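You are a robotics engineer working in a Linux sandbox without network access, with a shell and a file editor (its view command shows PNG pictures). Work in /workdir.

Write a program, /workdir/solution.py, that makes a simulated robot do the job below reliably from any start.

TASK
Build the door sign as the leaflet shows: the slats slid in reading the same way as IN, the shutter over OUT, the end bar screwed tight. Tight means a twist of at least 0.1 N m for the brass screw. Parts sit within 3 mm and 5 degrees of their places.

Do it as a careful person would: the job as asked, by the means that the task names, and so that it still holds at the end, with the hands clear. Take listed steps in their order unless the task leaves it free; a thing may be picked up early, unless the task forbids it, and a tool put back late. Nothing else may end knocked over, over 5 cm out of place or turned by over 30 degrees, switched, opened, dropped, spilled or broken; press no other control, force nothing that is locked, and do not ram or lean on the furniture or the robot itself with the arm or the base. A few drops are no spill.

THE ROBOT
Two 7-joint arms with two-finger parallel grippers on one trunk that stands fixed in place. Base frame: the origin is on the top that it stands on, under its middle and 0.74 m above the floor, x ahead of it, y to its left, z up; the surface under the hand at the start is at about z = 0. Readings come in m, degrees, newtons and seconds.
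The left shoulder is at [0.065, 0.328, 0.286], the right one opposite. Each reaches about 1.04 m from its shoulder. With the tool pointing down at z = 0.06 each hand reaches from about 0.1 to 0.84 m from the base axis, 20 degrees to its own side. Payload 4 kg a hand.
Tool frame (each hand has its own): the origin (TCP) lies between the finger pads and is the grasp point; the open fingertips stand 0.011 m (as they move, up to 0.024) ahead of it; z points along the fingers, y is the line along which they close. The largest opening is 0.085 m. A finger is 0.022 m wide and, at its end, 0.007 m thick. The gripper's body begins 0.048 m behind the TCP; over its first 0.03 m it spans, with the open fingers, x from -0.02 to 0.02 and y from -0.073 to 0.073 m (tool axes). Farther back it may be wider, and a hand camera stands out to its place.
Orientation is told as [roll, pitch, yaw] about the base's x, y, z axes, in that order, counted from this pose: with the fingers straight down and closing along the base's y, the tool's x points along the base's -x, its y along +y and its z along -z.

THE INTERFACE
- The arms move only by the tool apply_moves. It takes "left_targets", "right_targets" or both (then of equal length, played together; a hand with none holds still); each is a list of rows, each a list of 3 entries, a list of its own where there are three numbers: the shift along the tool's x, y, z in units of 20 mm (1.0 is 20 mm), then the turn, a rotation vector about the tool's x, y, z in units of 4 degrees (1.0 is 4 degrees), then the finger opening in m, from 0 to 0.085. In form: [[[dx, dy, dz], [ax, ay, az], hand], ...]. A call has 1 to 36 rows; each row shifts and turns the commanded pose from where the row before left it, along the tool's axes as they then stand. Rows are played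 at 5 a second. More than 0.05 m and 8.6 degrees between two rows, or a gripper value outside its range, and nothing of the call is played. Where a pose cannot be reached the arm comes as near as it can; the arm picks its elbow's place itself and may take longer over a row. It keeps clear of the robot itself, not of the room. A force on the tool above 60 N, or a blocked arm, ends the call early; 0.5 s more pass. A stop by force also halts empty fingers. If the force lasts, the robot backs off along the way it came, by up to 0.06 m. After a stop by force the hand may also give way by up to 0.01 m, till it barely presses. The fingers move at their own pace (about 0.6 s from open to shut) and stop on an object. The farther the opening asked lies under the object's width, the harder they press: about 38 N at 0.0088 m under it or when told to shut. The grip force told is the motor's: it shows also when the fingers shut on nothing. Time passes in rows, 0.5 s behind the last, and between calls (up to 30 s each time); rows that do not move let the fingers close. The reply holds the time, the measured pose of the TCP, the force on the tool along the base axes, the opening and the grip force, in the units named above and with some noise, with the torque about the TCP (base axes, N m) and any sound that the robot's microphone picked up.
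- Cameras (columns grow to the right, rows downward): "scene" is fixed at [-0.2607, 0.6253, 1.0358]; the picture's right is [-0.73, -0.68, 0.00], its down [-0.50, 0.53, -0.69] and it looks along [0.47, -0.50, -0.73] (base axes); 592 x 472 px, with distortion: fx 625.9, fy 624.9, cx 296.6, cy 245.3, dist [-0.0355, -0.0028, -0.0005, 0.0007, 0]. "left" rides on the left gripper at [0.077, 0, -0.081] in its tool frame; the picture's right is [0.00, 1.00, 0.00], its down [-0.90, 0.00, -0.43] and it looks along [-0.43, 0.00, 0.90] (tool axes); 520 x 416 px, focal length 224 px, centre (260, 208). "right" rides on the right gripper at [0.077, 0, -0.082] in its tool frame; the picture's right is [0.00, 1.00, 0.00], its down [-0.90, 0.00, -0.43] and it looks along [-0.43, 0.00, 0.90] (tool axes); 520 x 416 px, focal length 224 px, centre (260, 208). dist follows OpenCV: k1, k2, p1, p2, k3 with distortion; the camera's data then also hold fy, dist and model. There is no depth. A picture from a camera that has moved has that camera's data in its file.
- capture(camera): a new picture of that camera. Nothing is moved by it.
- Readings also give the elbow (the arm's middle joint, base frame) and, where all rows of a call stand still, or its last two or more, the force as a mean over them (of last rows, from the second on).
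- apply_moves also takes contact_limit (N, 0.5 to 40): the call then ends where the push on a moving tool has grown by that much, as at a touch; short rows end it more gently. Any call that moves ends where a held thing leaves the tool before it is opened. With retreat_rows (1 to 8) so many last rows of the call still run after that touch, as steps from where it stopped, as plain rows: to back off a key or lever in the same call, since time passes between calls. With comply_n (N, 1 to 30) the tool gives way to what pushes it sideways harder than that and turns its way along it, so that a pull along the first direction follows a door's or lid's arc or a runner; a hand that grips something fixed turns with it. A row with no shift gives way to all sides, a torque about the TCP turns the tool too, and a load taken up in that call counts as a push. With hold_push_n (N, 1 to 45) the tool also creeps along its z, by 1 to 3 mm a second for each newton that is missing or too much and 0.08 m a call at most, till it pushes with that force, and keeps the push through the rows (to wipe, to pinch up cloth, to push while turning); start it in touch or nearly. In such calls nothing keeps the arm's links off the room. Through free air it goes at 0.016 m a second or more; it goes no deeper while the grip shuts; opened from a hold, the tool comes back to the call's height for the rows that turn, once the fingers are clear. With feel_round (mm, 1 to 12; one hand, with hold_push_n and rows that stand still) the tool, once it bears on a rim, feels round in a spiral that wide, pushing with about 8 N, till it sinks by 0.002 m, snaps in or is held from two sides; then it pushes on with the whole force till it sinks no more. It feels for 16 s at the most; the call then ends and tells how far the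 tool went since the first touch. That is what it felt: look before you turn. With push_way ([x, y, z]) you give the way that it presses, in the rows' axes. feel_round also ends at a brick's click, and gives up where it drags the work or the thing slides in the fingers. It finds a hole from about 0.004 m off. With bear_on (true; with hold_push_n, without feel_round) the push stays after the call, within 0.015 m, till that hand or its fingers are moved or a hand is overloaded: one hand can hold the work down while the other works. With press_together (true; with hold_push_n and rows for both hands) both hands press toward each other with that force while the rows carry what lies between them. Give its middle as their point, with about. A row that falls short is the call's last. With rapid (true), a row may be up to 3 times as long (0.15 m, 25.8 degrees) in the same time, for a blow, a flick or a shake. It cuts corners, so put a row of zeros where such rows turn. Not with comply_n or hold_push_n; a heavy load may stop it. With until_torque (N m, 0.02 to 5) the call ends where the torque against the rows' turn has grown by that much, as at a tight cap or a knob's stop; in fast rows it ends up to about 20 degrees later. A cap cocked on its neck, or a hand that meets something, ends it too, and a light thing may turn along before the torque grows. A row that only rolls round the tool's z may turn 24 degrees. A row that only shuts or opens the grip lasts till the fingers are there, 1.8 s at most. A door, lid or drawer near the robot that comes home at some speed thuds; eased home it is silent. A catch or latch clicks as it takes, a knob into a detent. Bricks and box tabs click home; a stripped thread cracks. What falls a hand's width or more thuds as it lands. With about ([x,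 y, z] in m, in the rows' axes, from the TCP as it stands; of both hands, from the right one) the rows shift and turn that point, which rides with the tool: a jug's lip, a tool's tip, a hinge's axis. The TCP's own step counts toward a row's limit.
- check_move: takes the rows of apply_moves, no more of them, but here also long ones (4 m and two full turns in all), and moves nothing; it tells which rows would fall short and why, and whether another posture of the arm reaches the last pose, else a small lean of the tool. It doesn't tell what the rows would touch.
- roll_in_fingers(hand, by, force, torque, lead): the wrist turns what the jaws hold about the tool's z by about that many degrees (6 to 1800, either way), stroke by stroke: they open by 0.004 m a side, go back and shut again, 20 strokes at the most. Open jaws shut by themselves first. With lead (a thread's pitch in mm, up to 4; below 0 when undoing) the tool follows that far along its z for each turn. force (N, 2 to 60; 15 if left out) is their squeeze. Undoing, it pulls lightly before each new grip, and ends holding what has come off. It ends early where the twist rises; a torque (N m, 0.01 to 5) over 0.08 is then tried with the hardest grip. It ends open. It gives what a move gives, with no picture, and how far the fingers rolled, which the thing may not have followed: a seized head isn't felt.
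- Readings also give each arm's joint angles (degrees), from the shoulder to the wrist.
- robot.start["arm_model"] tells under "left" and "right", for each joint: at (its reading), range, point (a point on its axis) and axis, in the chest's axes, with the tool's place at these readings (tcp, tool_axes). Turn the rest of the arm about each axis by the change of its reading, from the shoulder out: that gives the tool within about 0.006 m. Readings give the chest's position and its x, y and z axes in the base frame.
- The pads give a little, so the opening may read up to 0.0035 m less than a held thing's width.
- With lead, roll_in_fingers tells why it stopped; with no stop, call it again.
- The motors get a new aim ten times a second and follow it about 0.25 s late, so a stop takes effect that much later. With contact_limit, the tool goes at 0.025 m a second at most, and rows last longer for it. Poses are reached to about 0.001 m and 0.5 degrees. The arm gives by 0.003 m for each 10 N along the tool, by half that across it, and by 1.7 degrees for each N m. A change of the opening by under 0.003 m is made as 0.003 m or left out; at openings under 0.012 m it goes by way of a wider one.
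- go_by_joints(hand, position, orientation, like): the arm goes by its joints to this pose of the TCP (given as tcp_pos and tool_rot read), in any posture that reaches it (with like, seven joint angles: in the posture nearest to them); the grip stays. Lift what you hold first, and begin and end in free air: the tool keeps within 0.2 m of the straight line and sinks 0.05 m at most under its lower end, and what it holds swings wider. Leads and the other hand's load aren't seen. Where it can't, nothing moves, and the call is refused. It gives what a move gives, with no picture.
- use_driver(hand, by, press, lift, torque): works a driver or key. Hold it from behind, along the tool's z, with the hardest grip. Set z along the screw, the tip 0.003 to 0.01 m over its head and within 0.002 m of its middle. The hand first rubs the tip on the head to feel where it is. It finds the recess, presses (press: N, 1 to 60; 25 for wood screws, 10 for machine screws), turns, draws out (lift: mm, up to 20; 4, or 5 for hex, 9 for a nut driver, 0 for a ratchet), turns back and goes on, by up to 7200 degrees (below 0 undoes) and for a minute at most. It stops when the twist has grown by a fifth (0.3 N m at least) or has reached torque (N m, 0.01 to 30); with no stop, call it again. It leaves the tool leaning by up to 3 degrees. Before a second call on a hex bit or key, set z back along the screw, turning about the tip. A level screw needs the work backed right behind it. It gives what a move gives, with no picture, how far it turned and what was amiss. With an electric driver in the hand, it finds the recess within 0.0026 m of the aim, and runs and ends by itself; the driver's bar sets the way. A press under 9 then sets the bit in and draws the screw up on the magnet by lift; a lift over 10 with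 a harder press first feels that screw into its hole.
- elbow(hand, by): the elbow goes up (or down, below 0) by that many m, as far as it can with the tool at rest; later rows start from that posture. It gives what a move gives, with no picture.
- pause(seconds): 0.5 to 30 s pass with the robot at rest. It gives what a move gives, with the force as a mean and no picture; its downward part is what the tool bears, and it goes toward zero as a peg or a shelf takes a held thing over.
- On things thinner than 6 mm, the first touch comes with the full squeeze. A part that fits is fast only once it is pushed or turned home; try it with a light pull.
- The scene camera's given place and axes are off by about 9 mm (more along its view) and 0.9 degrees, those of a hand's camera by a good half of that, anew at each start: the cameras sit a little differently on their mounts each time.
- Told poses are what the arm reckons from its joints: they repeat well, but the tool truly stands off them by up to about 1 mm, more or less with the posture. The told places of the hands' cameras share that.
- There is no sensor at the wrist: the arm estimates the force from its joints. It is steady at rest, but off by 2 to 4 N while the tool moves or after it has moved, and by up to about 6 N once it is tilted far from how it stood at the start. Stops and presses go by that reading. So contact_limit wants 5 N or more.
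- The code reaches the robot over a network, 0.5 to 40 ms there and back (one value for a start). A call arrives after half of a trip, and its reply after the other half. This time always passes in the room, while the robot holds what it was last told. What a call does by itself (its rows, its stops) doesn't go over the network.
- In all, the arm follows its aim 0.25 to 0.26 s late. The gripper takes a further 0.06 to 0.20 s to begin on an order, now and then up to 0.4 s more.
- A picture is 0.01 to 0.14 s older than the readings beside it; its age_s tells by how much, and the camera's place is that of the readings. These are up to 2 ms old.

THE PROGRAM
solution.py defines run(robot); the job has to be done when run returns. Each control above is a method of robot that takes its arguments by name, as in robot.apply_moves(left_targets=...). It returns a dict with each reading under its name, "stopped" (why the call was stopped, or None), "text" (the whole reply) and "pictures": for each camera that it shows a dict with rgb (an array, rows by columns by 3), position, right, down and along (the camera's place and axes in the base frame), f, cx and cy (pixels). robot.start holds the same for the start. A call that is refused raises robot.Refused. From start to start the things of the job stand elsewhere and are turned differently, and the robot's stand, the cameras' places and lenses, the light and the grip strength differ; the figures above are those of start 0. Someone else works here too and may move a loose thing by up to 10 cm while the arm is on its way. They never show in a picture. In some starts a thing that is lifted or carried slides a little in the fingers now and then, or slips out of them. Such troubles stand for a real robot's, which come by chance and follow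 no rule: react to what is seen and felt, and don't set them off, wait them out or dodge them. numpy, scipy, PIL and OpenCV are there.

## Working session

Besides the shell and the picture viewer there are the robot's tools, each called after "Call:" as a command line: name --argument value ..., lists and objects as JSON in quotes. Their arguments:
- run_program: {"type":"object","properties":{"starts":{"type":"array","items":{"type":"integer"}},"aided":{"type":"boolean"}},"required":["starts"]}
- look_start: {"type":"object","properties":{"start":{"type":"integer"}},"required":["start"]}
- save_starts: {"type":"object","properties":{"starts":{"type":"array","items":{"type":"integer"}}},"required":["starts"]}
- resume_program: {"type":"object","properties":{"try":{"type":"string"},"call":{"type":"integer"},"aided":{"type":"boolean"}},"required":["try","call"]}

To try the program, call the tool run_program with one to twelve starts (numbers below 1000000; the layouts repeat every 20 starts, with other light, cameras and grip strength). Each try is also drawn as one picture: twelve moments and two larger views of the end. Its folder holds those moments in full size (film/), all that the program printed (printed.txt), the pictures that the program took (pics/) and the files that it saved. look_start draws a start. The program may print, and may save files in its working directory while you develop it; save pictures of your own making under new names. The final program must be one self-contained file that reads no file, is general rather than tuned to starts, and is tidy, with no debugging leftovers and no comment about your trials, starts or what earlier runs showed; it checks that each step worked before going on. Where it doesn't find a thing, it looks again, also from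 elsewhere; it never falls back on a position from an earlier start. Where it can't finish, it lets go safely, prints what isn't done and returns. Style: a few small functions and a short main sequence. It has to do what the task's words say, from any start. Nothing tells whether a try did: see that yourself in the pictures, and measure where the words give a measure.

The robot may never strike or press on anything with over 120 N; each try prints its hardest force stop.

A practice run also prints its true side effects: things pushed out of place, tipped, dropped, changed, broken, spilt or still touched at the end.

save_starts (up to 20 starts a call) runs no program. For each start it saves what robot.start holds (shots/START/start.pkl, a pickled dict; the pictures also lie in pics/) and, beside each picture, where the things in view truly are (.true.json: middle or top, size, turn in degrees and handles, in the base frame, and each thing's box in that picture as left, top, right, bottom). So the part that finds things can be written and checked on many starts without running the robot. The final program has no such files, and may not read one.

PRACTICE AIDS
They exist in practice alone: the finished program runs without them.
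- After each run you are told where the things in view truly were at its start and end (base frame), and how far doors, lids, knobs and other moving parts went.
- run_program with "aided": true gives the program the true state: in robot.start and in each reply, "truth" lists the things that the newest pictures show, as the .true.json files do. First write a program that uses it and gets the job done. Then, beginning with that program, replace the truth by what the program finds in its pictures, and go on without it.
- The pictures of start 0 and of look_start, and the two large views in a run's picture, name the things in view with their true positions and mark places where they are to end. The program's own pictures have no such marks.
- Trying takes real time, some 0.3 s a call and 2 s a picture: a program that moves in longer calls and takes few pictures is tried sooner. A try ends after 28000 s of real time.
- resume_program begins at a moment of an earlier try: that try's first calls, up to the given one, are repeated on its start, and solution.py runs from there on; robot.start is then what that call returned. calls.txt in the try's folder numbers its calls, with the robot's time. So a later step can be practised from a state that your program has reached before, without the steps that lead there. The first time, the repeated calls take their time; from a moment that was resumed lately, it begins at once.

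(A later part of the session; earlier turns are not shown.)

```bash
cd /workdir; wc -l dev/p[0-9]_*.py; cat dev/p1_arm.py
```

```text
  257 dev/p1_arm.py
  349 dev/p2_see.py
  105 dev/p3_bench.py
  398 dev/p4_hands.py
  296 dev/p5_job.py
 1405 total
from collections import namedtuple
from contextlib import suppress
from itertools import product

import cv2
import numpy as np
from scipy.optimize import least_squares
from scipy.spatial.transform import Rotation

UPPER_ARM, FOREARM, HAND, SHOULDER_Z = 0.4208, 0.3143, 0.310, 0.286

# The board's frame: x runs as the words read, from the closed end to the mouth; z = 0 is the bench.
TRACK, CLOSED_END, MOUTH, HOLE = 0.03575, -0.0993, 0.060, 0.070
POCKET_FLOOR, FACE, BAR_TOP = 0.0103, 0.016, 0.026
# The screwdriver is worked to and fro by so many degrees each way.
SWING = 48


class Unfinished(Exception):
    """The job cannot go on."""


def frame(x=0.0, y=0.0, z=0.0, yaw=0.0):
    """A level pose as a 4 x 4 matrix."""
    c, s = np.cos(np.radians(yaw)), np.sin(np.radians(yaw))
    return np.array([[c, -s, 0, x], [s, c, 0, y], [0, 0, 1, z], [0, 0, 0, 1.0]])


def pitch(angle):
    """A turn about y that dips the x axis."""
    c, s = np.cos(np.radians(angle)), np.sin(np.radians(angle))
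    return np.array([[c, 0, s, 0], [0, 1, 0, 0], [-s, 0, c, 0], [0, 0, 0, 1.0]])


def pointing(lean=0.0):
    """The tool pointing down with its camera on the +x side, the fingers leaning that way."""
    return pitch(-lean) @ np.diag([1.0, -1.0, -1.0, 1.0])


def moved(pose, points):
    """The points carried by a pose, or by each of a stack of poses."""
    return np.asarray(points) @ pose[..., :3, :3].swapaxes(-1, -2) + (pose[:, None, :3, 3] if pose.ndim > 2 else pose[:3, 3])


def wrap(angle):
    return (angle + 180) % 360 - 180


def bearing(vector):
    return np.degrees(np.arctan2(vector[1], vector[0]))


def heading(pose):
    return bearing(pose[:2, 0])


def footprint(pose):
    """The level pose on the bench under a pose."""
    return frame(*pose[:2, 3], 0, heading(pose))


def alike(one, other):
    return np.linalg.norm((one - other)[:2, 3]) < 0.015 and one[:2, 0] @ other[:2, 0] > 0.93


def line(start, goal, pace):
    """Poses in a straight line up to the goal, at most `pace` metres apart and with turns that fit into a row."""
    shift = (goal - start)[:3, 3]
    turn = Rotation.from_matrix(start[:3, :3].T @ goal[:3, :3]).as_rotvec()
    count = int(max(np.linalg.norm(shift) / pace, np.linalg.norm(turn) / min(4 * pace, 0.145))) + 1
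    poses = [frame(*start[:3, 3] + shift * step / count) for step in range(1, count + 1)]
    for step, pose in enumerate(poses, 1):
        pose[:3, :3] = start[:3, :3] @ Rotation.from_rotvec(turn * step / count).as_matrix()
    return poses


def fingertip(opening):
    """How far the fingertips stand ahead of the TCP."""
    return 0.0106 + 0.057 * (np.sqrt(1 - (0.65 - (0.085 - opening) / 0.114) ** 2) - 0.76)


class Arm:
    def __init__(self, robot, side):
        self.robot, self.side = robot, side
        self.sign = 1 if side == "left" else -1
        self.base = np.array(robot.start["arm_model"][side]["point"][0][:2])
        self.note(robot.start)
        self.aim, self.opening = self.pose, 0.085
        camera = robot.start["pictures"][side]
        self.lever = np.array([camera["right"], camera["down"], camera["along"]]) @ (camera["position"] - self.pose[:3, 3])
        self.mount = np.zeros(6)
        self.parked, self.adrift, self.knocks = False, False, 0
        self.load = self.held = self.reference = None

    def note(self, reply):
        self.reply, self.stopped = reply, reply["stopped"]
        self.width = reply[self.side + "_grip_width"]
        self.pose = frame(*reply[self.side + "_tcp_pos"])
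        turn = Rotation.from_euler("xyz", reply[self.side + "_tool_rot"], degrees=True)
        self.pose[:3, :3] = turn.as_matrix() @ np.diag([-1.0, 1.0, -1.0])

    def joints(self, pose):
        """Joint angles that reach the pose with the elbow straight up, or None."""
        span = moved(pose, [0, 0, -HAND]) - [*self.base, SHOULDER_Z]
        length = np.linalg.norm(span)
        if not 0.245 < length < 0.725:
            return None
        elbow = np.arccos((length**2 - UPPER_ARM**2 - FOREARM**2) / (2 * UPPER_ARM * FOREARM))
        shoulder = np.arccos(span[2] / length) - np.arcsin(FOREARM * np.sin(elbow) / length)
        swing = np.arctan2(span[1], span[0])
        wrist = Rotation.from_euler("ZY", [swing, shoulder + elbow]).as_matrix().T @ pose[:3, :3]
        roll, bend = np.arctan2(wrist[1, 2], wrist[0, 2]), np.arccos(np.clip(wrist[2, 2], -1, 1))
        twist = np.arctan2(-wrist[2, 1], wrist[2, 0])
        return np.degrees([swing, shoulder, 0, elbow, roll, bend, twist]) * [-self.sign, 1, 1, 1, self.sign, 1, self.sign]

    def strain(self, *poses):
        """0 where the arm reaches all poses at ease, more towards its limits, inf beyond them."""
        worst = 0.0
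        for pose in poses:
            q = self.joints(pose)
            if q is None or not 2 < q[5] < 112 or abs(q[4]) > 95 or abs(q[6]) > 168:
                return np.inf
            off_post = np.linalg.norm(np.linspace(self.base, moved(pose, [0, 0, -HAND])[:2], 20), axis=1).min()
            worst = max(worst, (abs(q[6]) - 115) / 30, (q[3] - 130) / 20, (35 - q[3]) / 20, (0.09 - off_post) * 60)
        return worst

    def play(self, poses, free=False, **options):
        """Moves through the poses, in free air with an eye on the elbow; tells whether the hand got to the last one."""
        rows = []
        for goal in poses:
            for pose in line(self.aim, goal, 0.048):
                step = np.linalg.inv(self.aim) @ pose
                turn = Rotation.from_matrix(step[:3, :3]).as_rotvec(degrees=True)
                rows.append([(step[:3, 3] / 0.02).tolist(), (turn / 4).tolist(), self.opening])
                self.aim = pose
        while rows:
            part, rows = (rows[:7], rows[7:]) if free and len(rows) > 9 else (rows[:36], rows[36:])
            self.note(self.robot.apply_moves(**{self.side + "_targets": part}, **options))
            if free and not self.stopped:
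                self.raise_elbow()
            if self.stopped:
                break
        if not self.stopped and np.linalg.norm((self.aim - self.pose)[:3, 3]) > 0.002:
            self.note(self.robot.apply_moves(**{self.side + "_targets": [[[0, 0, 0], [0, 0, 0], self.opening]] * 5}))
            self.adrift |= np.linalg.norm((self.aim - self.pose)[:3, 3]) > 0.002
        miss = np.linalg.inv(self.aim) @ self.pose
        arrived = np.linalg.norm(miss[:3, 3]) < 0.005 and np.trace(miss[:3, :3]) > 2.997
        if self.stopped or not arrived:
            self.aim, self.adrift = self.pose.copy(), True
        if "row's line" in str(self.stopped):
            self.aim[:3, :3] = poses[-1][:3, :3]
        if "passed its limit" in str(self.stopped):
            self.knocks += 1
            if self.knocks > 1:
                raise Unfinished("something unseen is in the " + self.side + " arm's way")
        return arrived and not self.stopped

    def raise_elbow(self):
        """Brings the elbow back up if it has swung far out to the side, where a wall may be."""
        elbow, wrist = self.reply[self.side + "_elbow"][:2] - self.base, moved(self.pose, [0, 0, -HAND])[:2] - self.base
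        if np.linalg.norm(elbow) > 0.25 and abs(wrap(bearing(elbow) - bearing(wrist))) > 20:
            with suppress(self.robot.Refused):
                self.note(self.robot.elbow(hand=self.side, by=0.2))

    def slide(self, goal, pace=0.03, **options):
        """Goes in a straight line, by at most `pace` metres a row."""
        return self.play(line(self.aim, goal, pace) + [goal], **options)

    def polar(self, pose):
        """Radius, azimuth, height, twist and lean of a tool pose, as seen from the arm's base."""
        out = pose[:2, 3] - self.base
        lean = np.degrees(np.arcsin(pose[2, 0]))
        return np.array([np.linalg.norm(out), bearing(out), pose[2, 3], wrap(heading(pose) - bearing(out)), lean])

    def at(self, radius, azimuth, height, twist, lean=0.0):
        return frame(*self.base, height, azimuth) @ frame(radius, yaw=twist) @ pointing(lean)

    def sweep(self, goal, pace, bow=np.zeros(5)):
        """Poses that swing round the base to the goal, so that the wrist never has to pass its stop."""
        start, end = self.polar(self.aim), self.polar(goal)
        most = abs(end - start) + 4 * abs(bow)
        length = np.linalg.norm([most[0], np.radians(most[1]) * max(start[0], end[0]), most[2]])
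        turn = np.hypot(abs((end - start)[[1, 3]].sum()) + 4 * abs(bow[[1, 3]].sum()), most[4])
        shares = np.linspace(0, 1, int(max(length / pace, turn / 7.5)) + 2)[1:]
        return np.array([self.at(*start + (end - start) * t + 4 * t * (1 - t) * bow) for t in shares])

    def travel(self, goal, bow=np.zeros(5)):
        return self.play([*self.sweep(goal, 0.04, bow), goal], free=True)

    def grip(self, opening):
        self.opening = opening
        return self.play([self.aim])

    def release(self):
        self.grip(self.load.width + 0.011)
        self.load = None

    def squared(self, pose, grip):
        """Where a thing that lay at the pose is once the fingers have centred it and turned it square."""
        square = frame(yaw=heading(self.pose) - heading(pose @ grip)) @ pose
        square[:3, 3] = pose[:3, 3]
        return square @ frame(0, square[:3, 1] @ (self.pose - square)[:3, 3])

    def lowest(self, tool):
        """How high the lowest point of the load is with the tool at this pose."""
        return moved(tool @ self.held, self.load.corners)[:, 2].min()

    def lifted(self, tool, height):
        return frame(z=height - self.lowest(tool)) @ tool

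    def tool_for(self, pose):
        """Where the tool has to be for its load to be at the pose."""
        return pose @ np.linalg.inv(self.held)

    def rise(self, height):
        if self.aim[2, 3] < height - 0.005:
            self.slide(frame(z=height - self.aim[2, 3]) @ self.aim, 0.02)

    def jump(self, goal, joints):
        """Goes by the joints, after which the pose that later rows start from is known exactly."""
        angles = Rotation.from_matrix(goal[:3, :3] @ np.diag([-1.0, 1.0, -1.0])).as_euler("xyz", degrees=True)
        self.note(self.robot.go_by_joints(hand=self.side, position=goal[:3, 3].tolist(), orientation=angles.tolist(), like=list(joints)))
        self.aim, self.adrift = goal, False

    def anchor(self):
        """Makes the commanded pose known again after a stop, and brings the elbow back up if it has strayed."""
        joints = self.reply[self.side + "_joint angles"]
        with suppress(self.robot.Refused):
            if abs(wrap(joints[2])) > 65 or joints[5] < -5:
                self.rise(0.22)
                self.untangle()
            elif self.adrift:
                self.jump(self.pose, joints)

    def untangle(self):
        """Goes to a posture with the elbow up, above the same part of the bench."""
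        radius, azimuth = self.polar(self.aim)[:2]
        goal = self.at(min(radius, 0.42), azimuth, 0.33, 0)
        self.jump(goal, self.joints(goal).tolist())

    def park(self):
        """Folds the arm close to its base and swings it aside."""
        if not self.parked:
            azimuth = self.polar(self.aim)[1]
            self.rise(0.12)
            self.anchor()
            self.travel(self.at(0.28, azimuth, 0.22, 90 * self.sign))
            self.travel(self.at(0.175, azimuth, 0.22, 90 * self.sign))
            self.travel(self.at(0.175, 90 * self.sign, 0.22, 90 * self.sign))
            self.parked = True

    def unpark(self, goal):
        if self.parked:
            azimuth = self.polar(goal)[1]
            self.travel(self.at(0.175, azimuth, 0.22, 90 * self.sign))
            self.travel(self.at(0.28, azimuth, 0.22, 90 * self.sign))
            self.parked, self.adrift = False, True
```

```bash
cd /workdir; cat dev/p2_see.py
```

```text
def block(x0, x1, half, z0, z1, cut=0.0):
    """Corners of a block that is symmetric about y = 0, its upright edges cut off by `cut`."""
    plan = [(x0, half - cut), (x0 + cut, half), (x1 - cut, half), (x1, half - cut)]
    return np.array([(x, side * y, z) for x, y in plan for side in (1, -1) for z in (z0, z1)]) / 1000


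def rod(x0, x1, radius):
    """Points round both ends of a cylinder along x."""
    turn = np.radians(np.arange(0, 360, 30))
    return np.array([(x, radius * np.cos(a), radius * np.sin(a)) for x in (x0, x1) for a in turn]) / 1000


# The ink of the slats' words, in cells of 2 x 3 mm.
FAMILY_DOCTOR = ("48754146203640155246355203762440146553034453025443356654353431575630",
                 "49733257512673367157256100496510057159483039486001117713840274683970",
                 "49853556732457456157256101179200057149483029585001007712840274697930",
                 "59613512654424246256256344268300157464145355136444127720353441683683")
MORNINGS_ONLY = ("26720352133331253321441132532530321332412434100343411530333521276254",
                 "16972793471175282471476241841684326710216842004920681685334911049671",
                 "14597483560066295840424851841417926702742479105920592418934910107921",
                 "15354373153352272362420441742511622643735445111543632411634733516931")
# From the screw's own frame (origin in the head, x towards the tip) to where it lies or stands on the bench.
SCREW_LYING, SCREW_STANDING = frame(z=0.0052) @ pitch(8), frame(z=0.024) @ pitch(90)
SCREW_GRIP = np.linalg.inv(SCREW_LYING) @ frame(z=0.001) @ pointing(50) @ frame(0.011, 0, -fingertip(0.0104))
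# Likewise for the screwdriver, whose own frame is in its tip.
DRIVER_LYING = frame(0.1025, 0, 0.0055) @ pitch(3.3)
DRIVER_STANDING = pitch(90) @ np.linalg.inv(DRIVER_LYING)
DRIVER_GRIP = DRIVER_LYING @ frame(-0.17) @ pointing(58) @ frame(z=-0.014)

# One way for a thing to rest: its convex solids, its width between the fingers, the height of its top face,
# the turn after which it looks the same, the grips for fitting it and those that will do for shifting it.
Posture = namedtuple("Posture", "solids width top symmetry grips spare_grips")


class Thing:
    """A part of the job: how it looks, how a rough match may be mistaken, how it is held, and what is known of its pose."""

    def __init__(self, name, colour, least, *postures, marks=(), text=None, doubts=()):
        self.name, self.colour, self.least, self.marks, self.text, self.doubts = name, colour, least, marks, text, doubts
        self.postures, self.pose, self.home, self.fitted = postures, None, None, False
        self.assume(postures[0])

    def assume(self, posture):
        self.solids, self.width, self.top, self.symmetry, self.grips, self.spare_grips = self.posture = posture
        self.face_down = self.text is not None and posture is not self.postures[0]
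        self.corners = np.vstack(self.solids)
        self.low, self.high = self.corners.min(0), self.corners.max(0)

    @property
    def raised(self):
        """Whether it lies on something other than the bench."""
        return self.pose[2, 3] > 0.001

    def box(self, margin=0.0):
        low, high = self.low * 1000 - margin * 1000, self.high * 1000 + margin * 1000
        return block(low[0], high[0], high[1], 0, self.high[2] * 1000)

    def rim(self):
        """Points round its plan, about 2 cm apart."""
        xs, ys = (np.linspace(self.low[i], self.high[i], int((self.high[i] - self.low[i]) / 0.02) + 2) for i in (0, 1))
        return np.array([(x, y, 0) for x in xs for y in ys if x in xs[[0, -1]] or y in ys[[0, -1]]])

    def distance(self, points):
        local = moved(np.linalg.inv(self.pose), points)[..., :2]
        return np.linalg.norm(local - np.clip(local, self.low[:2], self.high[:2]), axis=-1)


def from_above(width, tips, reach=0.0):
    """Upright grips with the fingertips at a height: at the middle, and up to `reach` from it."""
    shifts = (0, 0.5, -0.5, 1, -1) if reach else (0,)
    return [frame(shift * reach, 0, tips + fingertip(width), yaw) @ pointing() for shift in shifts for yaw in (180, 0)]


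def slats():
    slat, shutter = ([block(-half, half, 15.4, 0, 3, 3), block(-half, half, 12.5, 3, 11, 2)] for half in (79.3, 39.5))
    face_up = Posture(slat, 0.025, 0.011, 360, from_above(0.025, 0.0042)[:1], from_above(0.025, 0.0042, 0.055))
    by_an_end = [frame(yaw=yaw) @ frame(-0.05, 0, 0.0108) @ pointing(60) @ frame(z=-fingertip(0.031)) for yaw in (0, 180)]
    face_down = Posture([solid * [1, 1, -1] + [0, 0, 0.011] for solid in slat], 0.031, 0.011, 180, by_an_end, from_above(0.031, 0.0042, 0.055))
    shutter = Posture(shutter + [block(-5, 5, 10.5, 11, 21)], 0.025, 0.011, 180, from_above(0.025, 0.0042), from_above(0.025, 0.0042, 0.027))
    return [Thing("name slat", "blue", 0.66, face_up, face_down, text=FAMILY_DOCTOR),
            Thing("hours slat", "yellow", 0.66, face_up, face_down, text=MORNINGS_ONLY),
            Thing("shutter", "grey", 0.4, shutter)]


def screw_and_driver():
    screw = [rod(-1.5, 2, 5), rod(2, 23, 2.5), rod(23, 24, 1.8)]
    askew = [frame(yaw=yaw) @ grip for yaw in (0, 20, -20) for grip in from_above(0.0104, 0.002)]
    lying = Posture([moved(SCREW_LYING, solid) for solid in screw], 0.0104, 0.004, 360, [SCREW_LYING @ SCREW_GRIP], askew)
    round_head = [frame(yaw=yaw) @ SCREW_STANDING @ SCREW_GRIP for yaw in range(0, 360, 30)]
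    standing = Posture([moved(SCREW_STANDING, solid) for solid in screw], 0.0104, 0.025, 1, round_head, round_head)
    handle = np.vstack([rod(-204, -203, 7), rod(-196, -157, 16), rod(-128, -127, 13)])
    driver = [moved(DRIVER_LYING, solid) for solid in (handle, rod(-127, -106, 13), rod(-106, -2, 2.7))]
    across = [frame(x, 0, 0.0145, yaw) @ pointing(lean) @ frame(z=-0.013) for x in (-0.045, -0.06) for yaw in (0, 180) for lean in (0, 20, -20)]
    marks = [("red", block(-98, -85, 11, 0, 0)), ("red", block(-22, -6, 10, 0, 0)), ("solid", block(5, 95, 1.5, 0, 0))]
    return [Thing("screw", "brass", 0.4, lying, standing, doubts=[frame(0.022, yaw=180)]),
            Thing("screwdriver", "solid", 0.3, Posture(driver, 0.0328, 0.017, 360, [DRIVER_GRIP], across), marks=marks)]


def things():
    board = [block(-115, 115, 62, 0, 16), block(-105.3, 60, 58.9, 16, 21.8), block(-105.3, -99.3, 59, 16, 23.6)]
    board = Posture(board, 0.0463, FACE, 360, from_above(0.0463, 0.0172, 0.044), [])
    marks = [("wood", block(82, 112, 58, 0, 0)), ("green", block(-15, 55, 9, 0, 0) - [0, TRACK, 0])]
    bar = Posture([block(-55.8, 55.8, 8.5, 0, 16)], 0.017, 0.016, 180, from_above(0.017, 0.012), from_above(0.017, 0.009, 0.04))
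    return [Thing("board", "solid", 0.55, board, marks=marks, doubts=[frame(0.018), frame(-0.018)]),
            *slats(), Thing("end bar", "grey", 0.4, bar), *screw_and_driver()]


def ramp(value, zero, one):
    return np.clip((value - zero) / (one - zero), 0, 1)


def fill(image, points, value=1):
    cv2.fillConvexPoly(image, cv2.convexHull(np.round(np.clip(points, -9999, 9999) * 8).astype(np.int32)), value, shift=3)


def sample(image, pixels):
    pixels = pixels.astype(np.float32)
    return cv2.remap(image, pixels[..., 0], pixels[..., 1], cv2.INTER_LINEAR)


def tints(rgb):
    """How warm, how verdant and how light colours are."""
    red, green, blue = np.moveaxis(np.log(rgb + 8), -1, 0)
    return np.array([red - blue, green - (red + blue) / 2, (red + green + blue) / 3])


def plain(warm, verdant, light):
    return ramp(np.hypot(warm, 2 * verdant), 0.22, 0.13)


def foreign(warm, verdant, light):
    """Neither the plain bench nor a stain on it."""
    stain = ramp(warm, 0.75, 0.65) * ramp(abs(verdant - 0.075 * warm), 0.035, 0.02) * ramp(abs(light), 0.4, 0.3) * (warm > 0)
    return (1 - plain(warm, verdant, light)) * (1 - stain)


COLOURS = {
    "plain": plain,
    "solid": foreign,
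    "bench": lambda w, v, light: 1 - foreign(w, v, light),
    "light": lambda w, v, light: light,
    "cold light": lambda w, v, light: light - w / 2 - v / 3,
    "blue": lambda w, v, light: ramp(w, -0.12, -0.25),
    "yellow": lambda w, v, light: ramp(w, 0.7, 1.0) * ramp(v, 0.12, 0.22),
    "brass": lambda w, v, light: ramp(w, 0.25, 0.5) * ramp(v, -0.12, -0.04) * np.maximum(ramp(w / 2 - light, 0.25, 0.45), ramp(w, 0.7, 0.9)),
    "wood": lambda w, v, light: ramp(w, 0.5, 0.7) * ramp(abs(v + 0.04), 0.15, 0.08),
    "red": lambda w, v, light: ramp(v, -0.12, -0.25) * ramp(w, 0.6, 0.9),
    "green": lambda w, v, light: ramp(v, 0.15, 0.3) * ramp(w, 0.7, 0.5),
    "grey": lambda w, v, light: ramp(w, 0.13, 0.22) * ramp(w, 0.55, 0.45) * ramp(abs(v + 0.01), 0.08, 0.05) * ramp(light, -0.45, -0.25),
}


class View:
    """A picture of a hand camera, with its geometry and its colours."""

    def __init__(self, arm, picture):
        self.arm, self.tool = arm, arm.pose
        self.axes = np.array([picture["right"], picture["down"], picture["along"]])
        self.focal, self.centre = picture["f"], np.array([picture["cx"], picture["cy"]]) - 0.5
        self.picture, self.clear = picture["rgb"], np.ones(picture["rgb"].shape[:2], np.float32)
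        half, tip = arm.width / 2, fingertip(arm.width)
        knuckle = tip / 2 - 0.042
        pad = [(x, half + y, tip + z) for x in (-0.013, 0.014) for y, z in ((-0.003, 0.002), (0.011, 0.002), (0.018, -0.054), (-0.003, -0.054))]
        link = [(x, y, z) for x in (-0.02, 0.021) for y, z in ((half - 0.003, knuckle), (half + 0.029, knuckle), (half / 2 + 0.051, -0.055), (0.012, -0.05))]
        for solid in (pad, link, block(-20, 21, 73, -78, -50)):
            for side in (1, -1):
                fill(self.clear, self.project(moved(self.tool, np.array(solid) * [1, side, 1])), 0)
        if arm.load:
            fill(self.clear, self.project(moved(self.tool @ arm.held, arm.load.corners)), 0)
        tint = tints(self.rgb)
        bench = (abs(tint[0] + 0.3) < 0.15) & (abs(tint[1] - 0.02) < 0.05) & (self.clear > 0)
        self.usual = np.median(tint[:, bench], axis=1) if bench.sum() > 500 else np.float32([-0.3, 0.02, 4.7])

    @property
    def rgb(self):
        return cv2.GaussianBlur(self.picture.astype(np.float32), (0, 0), 0.7)

    def colour(self, name, rgb=None):
        """How much of a colour each pixel of the picture, or each one given, has, judged against the bench's usual tint."""
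        return COLOURS[name](*(tint - usual for tint, usual in zip(tints(self.rgb if rgb is None else rgb), self.usual)))

    def camera(self, mount=None):
        """The camera's place and axes, corrected for how it really sits on its mount."""
        mount = self.arm.mount if mount is None else mount
        return self.tool[:3, 3] + (self.arm.lever + mount[:3]) @ self.axes, Rotation.from_rotvec(mount[3:]).as_matrix() @ self.axes

    def project(self, points, mount=None):
        origin, axes = self.camera(mount)
        local = (points - origin) @ axes.T
        return local[..., :2] / np.maximum(local[..., 2:], 0.005) * self.focal + self.centre


def chart(views, colour, pose, xs, ys):
    """A colour's plan on the grid xs, ys in the plane of the pose; near views count most, unseen is 0."""
    grid = moved(pose, np.stack([*np.meshgrid(xs, ys), np.zeros((len(ys), len(xs)))], -1))
    total, weights = 0.0, 1e-6
    for view in views:
        pixels = view.project(grid)
        weight = sample(view.clear, pixels) / ((grid - view.camera()[0]) ** 2).sum(-1) ** 2
        total, weights = total + weight * sample(view.colour(colour), pixels), weights + weight
    return (total / weights).astype(np.float32)


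def search(views, thing, centre, radius, level=0.0, taken=()):
    """The best matches of the thing's plan view within the radius and off the places taken, as (score, pose)."""
    step = np.clip(radius / 120, 0.0008, 0.002) * (2 if thing.marks else 1)
    size = int((np.hypot(*np.maximum(thing.high, -thing.low)[:2]) + 0.014) / step)
    ticks = np.arange(-int(radius / step) - size, int(radius / step) + size + 1) * step
    parts = [(thing.colour, thing.solids)] + [(colour, [mark]) for colour, mark in thing.marks]
    bench, *layers = [chart(views, colour, frame(*centre, level + thing.top), ticks, ticks) for colour, _ in [("bench", 0)] + parts]
    if thing.text:
        layers[0] = cv2.morphologyEx(layers[0], cv2.MORPH_CLOSE, np.ones((int(0.008 / step) * 2 + 1,) * 2))
    around = np.minimum(1 - layers[0], 1 if level else bench)
    for corners in taken:
        for layer, value in ((layers[0], 0), (around, 0.8)):
            fill(layer, (corners[:, :2] - centre - ticks[0]) / step, value)
    best, yaws, found = -1.0, 0, []
    for yaw in range(0, 360, 6):
        masks = np.zeros((len(parts), 2 * size + 1, 2 * size + 1), np.float32)
        for mask, (_, solids) in zip(masks, parts):
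            for points in solids:
                fill(mask, moved(frame(yaw=yaw), points)[:, :2] / step + size)
        gap = cv2.distanceTransform((1 - masks[0]).astype(np.uint8), cv2.DIST_L2, 3) * step
        ring = ((gap > 0.004) & (gap < 0.013)).astype(np.float32)
        apart, *inside = [cv2.matchTemplate(layer, mask / mask.sum(), cv2.TM_CCORR) for layer, mask in zip([around] + layers, [ring, *masks])]
        score = np.mean(inside, 0) * apart**2
        best, yaws = np.maximum(best, score), np.where(score > best, yaw, yaws)
    for _ in range(4):
        row, column = np.unravel_index(best.argmax(), best.shape)
        found.append((best[row, column], frame(*(centre + ticks[[column + size, row + size]]), level, yaws[row, column])))
        cv2.circle(best, (int(column), int(row)), int(0.03 / step), -1, -1)
    return found


def read(views, slat, pose):
    """The pose, turned round and shifted so that the slat's words match best, and how well they match."""
    letters, fits = cv2.resize(np.float32([list(row) for row in ("0" * 68, *slat.text, "0" * 68)]), (272, 36)), []
    for turned in (pose, pose @ frame(yaw=180)):
        ink = chart(views, "light", turned @ frame(z=slat.top), np.arange(-147.5, 148) / 2000, np.arange(25.5, -26, -1) / 2000)
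        ink = (cv2.GaussianBlur(ink, (0, 0), 1.5) - cv2.blur(ink, (41, 105))) * (1 if slat.colour == "blue" else -1)
        _, match, _, (column, row) = cv2.minMaxLoc(cv2.matchTemplate(ink, letters, cv2.TM_CCOEFF_NORMED))
        fits.append((turned @ frame((column - 12) / 2000, (8 - row) / 2000) if match > slat.least else turned, match))
    return max(fits, key=lambda fit: fit[1])


def dark_spot(view, pose, radius=0.0033, shade="light"):
    """The pose shifted to the middle of the round spot near its origin, or None."""
    ticks, turns = np.arange(-0.0051, 0.0052, 0.00015), np.arange(24) * np.pi / 12
    middles = np.array([(x, y, 0) for x in ticks for y in ticks])
    inside, outside = (sample(view.colour(shade), view.project(moved(pose, middles[:, None] + ring * np.c_[np.cos(turns), np.sin(turns), 0 * turns])))
                       for ring in (0.7 * radius, 1.3 * radius))
    contrast = np.sort(outside - inside, axis=1)[:, :16].mean(1)
    return pose @ frame(*middles[contrast > 0.8 * contrast.max()].mean(0)) if contrast.max() > 0.2 else None


def outline(view, solids, pose):
    """Points on the silhouette of the solids, and its outward normals in the picture."""
    points, normals, cover = [], [], np.zeros_like(view.clear)
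    for solid in solids:
        flat = view.project(moved(pose, solid))
        fill(cover, flat)
        hull = cv2.convexHull(flat.astype(np.float32), returnPoints=False)[:, 0]
        for i, j in zip(hull, np.roll(hull, -1)):
            along = flat[j] - flat[i]
            count = min(int(np.linalg.norm(along) / 2), 60)
            points += [solid[i] + (solid[j] - solid[i]) * (k + 0.5) / count for k in range(count)]
            normals += [np.array([along[1], -along[0]]) / np.linalg.norm(along)] * count
    points, normals = np.array(points), np.array(normals)
    free = sample(cover, (view.project(moved(pose, points)) + 2.5 * normals)[None])[0] < 0.5
    return points[free], normals[free]


def edges(view, thing, pose, span):
    """Where, within `span` pixels of the silhouette, the background's hue gives way to another."""
    points, normals = outline(view, thing.solids, pose)
    pixels = view.project(moved(pose, points))
    steps = np.arange(-span - 2, span + 2.1, 0.25)
    probes = pixels[:, None] + steps[:, None] * normals[:, None]
    strip = sample(view.rgb, probes) + 8
    behind = strip[:, -6:].mean(1, keepdims=True)
    unlike = np.linalg.norm(np.cross(strip, behind), axis=2) / np.linalg.norm(behind, axis=2) / np.sqrt(np.linalg.norm(strip, axis=2))
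    fall = unlike[:, :-8] - unlike[:, 8:]
    peak = (fall * np.linalg.norm(strip[:, :-8] - strip[:, 8:], axis=2) if span < 3 else fall).argmax(1)
    found = (fall.max(1) > 0.25) & (peak > 0) & (peak < fall.shape[1] - 1)
    if thing.marks:
        found &= view.colour("wood", strip[:, -1] - 8) < 0.5
    visible = sample(view.clear, probes).min(1) > 0.9
    return points[visible], normals[visible], np.where(found, (pixels * normals).sum(1) + steps[4:-4][peak], np.nan)[visible]


def refine(views, thing, pose, raised=False, guesses=None):
    """Fits the pose to the silhouettes and tells what share of them agrees; the board's ends must agree by themselves.

    A raised thing's height and slope are fitted too. Given a guess for each view, so is the camera's mount.
    """
    arm = views[0].arm
    scale = np.array([0.01, 0.01, 0.01 * raised, 10, 5 * raised, 1] + [0.005] * 3 + [0.01] * 3)[:12 if guesses else 6]
    for span in (10, 6, 3, 2) if thing.marks or raised else (6, 3, 2):
        found = [edges(view, thing, guesses[i] if guesses and span == 10 else pose, span) for i, view in enumerate(views)]

        def changed(change):
            return pose @ frame(*change[:4]) @ pitch(change[4]), arm.mount + change[6:] if guesses else None

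        def gaps(change):
            trial, mount = changed(change)
            return np.concatenate([(view.project(moved(trial, points), mount) * normals).sum(1) + 0.6 * np.tanh(change[5]) - seen
                                   for view, (points, normals, seen) in zip(views, found)])

        change = scale * least_squares(lambda x: np.append(np.nan_to_num(gaps(x * scale)), 0.3 * x), np.zeros(len(scale)),
                                       loss="cauchy", f_scale=span / 5, max_nfev=15).x
        agrees, (pose, mount) = abs(gaps(change)) < 1, changed(change)
        if guesses:
            arm.mount = mount
    ends = agrees[np.concatenate([abs(points[:, 0]) > 0.114 for points, *_ in found])]
    return pose, min(agrees.sum() / max(len(agrees), 20), ends.mean() + 0.1 if len(ends) > 10 else 1)


def fit(views, thing, pose, raised=False):
    """The thing's pose by its silhouette, its words and its hole, and how well the pictures bear that out."""
    pose, share = refine(views, thing, pose, raised)
    if thing.text:
        worded, match = read(views, thing, pose)
        return (pose, 1.2 * share * (match < 0.6)) if thing.face_down else (worded, max(share, match))
    hole = dark_spot(views[0], pose @ frame(z=thing.top)) if thing.name == "end bar" and len(views) == 1 else None
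    return pose if hole is None else pose @ frame(pose[:3, 0] @ (hole - pose)[:3, 3]), share


def creep(before, after, thing, held):
    """By how many pixels the held thing's ends and middle have shifted between two pictures."""
    shifts = []
    for x in np.linspace(thing.low[0], thing.high[0], 5):
        strips = []
        for view, reach in ((before, 10), (after, 18)):
            spot = before.project(moved(before.tool @ held, [[x, -thing.width / 3, thing.top], [x, thing.width / 3, thing.top]]))
            pixels = np.linspace(*spot, 12)[None] + np.arange(-reach, reach, 0.25)[:, None, None] * [0, 1]
            strip = sample(np.log(view.rgb + 8), pixels)
            strips.append(np.sqrt(np.linalg.norm(strip[4:] - strip[:-4], axis=2) + 0.02))
        match = cv2.matchTemplate(strips[1], strips[0], cv2.TM_CCOEFF_NORMED)[:, 0]
        shifts.append((match.argmax() / 4 - 8, match.max()))
    return np.array(shifts)


def screw_length(view):
    """How far along its axis the gripped screw seems to reach."""
    xs = np.arange(0.01, 0.034, 0.0002)
    shank = moved(view.tool @ np.linalg.inv(SCREW_GRIP), [[(x, y, 0) for x in xs] for y in (-0.001, 0, 0.001)])
    return xs[sample(view.colour("yellow"), view.project(shank)).mean(0) > 0.5].max(initial=0)
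```

```bash
cd /workdir; cat dev/p3_bench.py
```

```text
# Balls (x, y, z, radius) in the tool's frame that stand for the camera, the knuckles, the body and the wrist.
HAND_SHAPE = np.array([(0.077, 0.03, -0.085, 0.025), (0.077, -0.03, -0.085, 0.025), (0, 0.025, -0.02, 0.016), (0, -0.025, -0.02, 0.016),
                       (0, 0.04, -0.055, 0.025), (0, -0.04, -0.055, 0.025), (0, 0, -0.11, 0.045), (0, 0, -0.2, 0.045), (0, 0, -0.31, 0.06)])
LANE = np.array([(x, y, 0) for x in np.arange(0.125, 0.24, 0.018) for y in np.arange(-0.02, 0.06, 0.018)])


class Bench:
    """Where the bench is free, and where something low or tall stands on it."""

    STEP = 0.004

    def __init__(self, views, things, arms):
        self.things, self.pillars = things, np.array([arm.base for arm in arms])
        self.corner, ticks = things[0].pose[:2, 3] - 0.7, np.arange(0, 1.4, self.STEP)
        taken, odd = (chart(views, colour, frame(*self.corner, 0.008), ticks, ticks) < 0.65 for colour in ("bench", "plain"))
        taken, odd = taken.astype(np.uint8), odd.astype(np.uint8)
        for thing in things:
            for layer in (taken, odd) if thing.pose is not None else ():
                fill(layer, self.cells(moved(thing.pose, thing.box(0.012))), 0)
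        tall = cv2.morphologyEx(odd, cv2.MORPH_OPEN, cv2.getStructuringElement(cv2.MORPH_ELLIPSE, (17, 17)))
        _, labels, stats, _ = cv2.connectedComponentsWithStats(taken | tall)
        taken = (taken | tall) * (stats[labels, cv2.CC_STAT_AREA] > 16)
        self.low, self.tall = ((cv2.distanceTransform(1 - layer, cv2.DIST_L2, 5) - cv2.distanceTransform(layer, cv2.DIST_L2, 5)) * self.STEP
                               for layer in (taken, tall))

    def cells(self, points):
        return (points[..., :2] - self.corner) / self.STEP

    def room(self, points, *ignored):
        """How far rows of points are from anything on the bench."""
        gaps = [thing.distance(points) for thing in self.things if thing.pose is not None and not thing.fitted and thing not in ignored]
        return np.min(gaps + [sample(self.low, self.cells(points))], 0)

    def headroom(self, points):
        """How far rows of points are from tall things, which mostly lean away, and from the robot's pillars."""
        pillars = np.linalg.norm(points[..., None, :2] - self.pillars, axis=-1).min(-1) - 0.05
        post = np.linalg.norm(points[..., :2], axis=-1) - np.interp(points[..., 2], (0.07, 0.13), (0.05, 0.03))
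        return np.min([sample(self.tall, self.cells(points)) + 0.3 * points[..., 2], pillars, post], 0)

    def effort(self, arm, tool, thing):
        """How awkward it is to hold the thing with the tool at this pose: below 1 it is easy."""
        strain = arm.strain(tool, frame(z=0.06) @ tool)
        if np.isinf(strain):
            return strain
        tips = [(x, side * (thing.width / 2 + 0.009), 0.016, 0.005) for x in (-0.006, 0.006) for side in (1, -1)]
        balls = np.vstack([HAND_SHAPE, tips])
        points = moved(tool, balls[None, :, :3])
        low = np.where(points[..., 2] - balls[:, 3] < 0.02, self.room(points, thing), 1)
        gap = (np.minimum(self.headroom(points), low) - balls[:, 3]).min()
        return strain + 100 * max(0.0, 0.008 - gap) + 500 * max(0.0, -gap)

    def route(self, arm, goal):
        """The bow of a sweep that keeps off tall things and takes a load over few others; also whether those are high."""
        start, end, board, bar, options = arm.polar(arm.aim), arm.polar(goal), self.things[0], self.things[4], []
        shallow = [thing for thing in self.things if thing.pose is not None and thing.high[2] < 0.017 and not thing.raised]
        for out, aside, early in product((0, -0.05, 0.05, -0.1, 0.1, -0.16, 0.16), (0, -8, 8, -16, 16, -28, 28), (0, -0.25, 0.25)):
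            bow = np.array([out, aside, 0, early * (end - start)[3], 0])
            poses = arm.sweep(goal, 0.04, bow)
            tight = np.maximum(0.015 + HAND_SHAPE[:, 3] - self.headroom(moved(poses, HAND_SHAPE[:, :3])), 0).max(1)
            cost, high = 100 * tight.sum() + 200 * sum(arm.strain(pose) > 2 for pose in poses[::2]), False
            if arm.load:
                rim = moved(poses @ arm.held, arm.load.rim())
                tracks = (board.distance(rim) < 0.008) & (moved(np.linalg.inv(board.pose), rim)[..., 0] < (0.083 if bar.fitted else 0.064))
                high = (tracks | (self.room(rim, arm.load, board, *shallow) < 0.005)).any()
                over = tracks.any(1).sum() * 2 + (self.room(rim, arm.load, board) < 0.008).any(1).sum() + (board.distance(rim) < 0).any(1).sum()
                cost += 2 * over + 5 * high + 500 * np.maximum(0.01 - self.headroom(rim), 0).max(1).sum()
            if cost == 0 and not options:
                return bow, high
            options.append((cost + len(poses) + 10 * abs(out) + abs(aside) / 20 + abs(early), bow, high))
        return min(options, key=lambda option: option[0])[1:]

    def spots(self, thing):
        """Poses in front of the robot where the thing could lie with room round it, nearest first."""
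        board, ticks = self.things[0], np.arange(-0.39, 0.4, 0.03)
        poses = np.array([frame(*board.pose[:2, 3] + (x, y), 0, yaw) for x in ticks for y in ticks for yaw in range(0, 360, 30)])
        room = self.room(moved(poses, thing.rim()), thing).min(1)
        lane = np.linalg.norm(poses[:, None, :2, 3] - moved(board.pose, LANE)[:, :2], axis=-1).min(1) * (1 if thing.top > 0.012 else np.inf)
        rank = np.linalg.norm(poses[:, :2, 3] - thing.pose[:2, 3], axis=1) - 5 * np.minimum(room, 0.05) - 3 * np.minimum(lane, 0.08)
        rank -= 0.02 * poses[:, :2, 0] @ thing.pose[:2, 0]
        return [poses[i] for i in np.argsort(rank) if room[i] > 0.02 and poses[i, 0, 3] > 0.12]

    def board_moves(self, arms):
        """Shifts and turns of the board, the best first, after which slats can be slid in and an arm reaches everything."""
        board, ticks = self.things[0], np.arange(-0.24, 0.25, 0.02)
        moves = np.array([(x, y, 0, turn) for x in ticks for y in ticks for turn in range(-180, 180, 15)])
        cost = np.hypot(np.linalg.norm(moves[:, :2], axis=1), moves[:, 3] / 600)
        cost += 0.05 * (cost > 0.001)
        allowed = np.minimum(self.room(moved(board.pose, board.rim()[None]), board), 0.012)
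        for share in np.linspace(0.1, 1, 10):
            poses = board.pose @ np.array([frame(*move * share) for move in moves])
            cost += 20 * np.maximum(allowed - self.room(moved(poses, board.rim()), board), 0).max(1)
        flat = [thing for thing in self.things if thing.high[2] < 0.013]
        cost += 100 * np.maximum(0.01 - self.room(moved(poses, LANE), board, *flat).min(1), 0)
        work = moved(poses, [(x, y, 0.1) for x, y in ((-0.01, -TRACK), (HOLE, 0), (0.15, TRACK), (0.21, 0), (0.21, TRACK))])
        cost += 20 * np.maximum(0.1 - self.headroom(work).min(1), 0)
        reach = []
        for arm in arms:
            out = work[..., :2] - arm.base
            radii = np.linalg.norm(out, axis=-1)
            facing_base = (out * poses[:, None, :2, 0]).sum(-1) / radii
            reach.append(20 * np.maximum(abs(radii - 0.475) - 0.213, 0).max(1) + np.maximum(facing_base[:, 2:] - 0.8, 0).max(1))
        cost += np.min(reach, 0)
        return moves[np.argsort(cost)], np.sort(cost)
```

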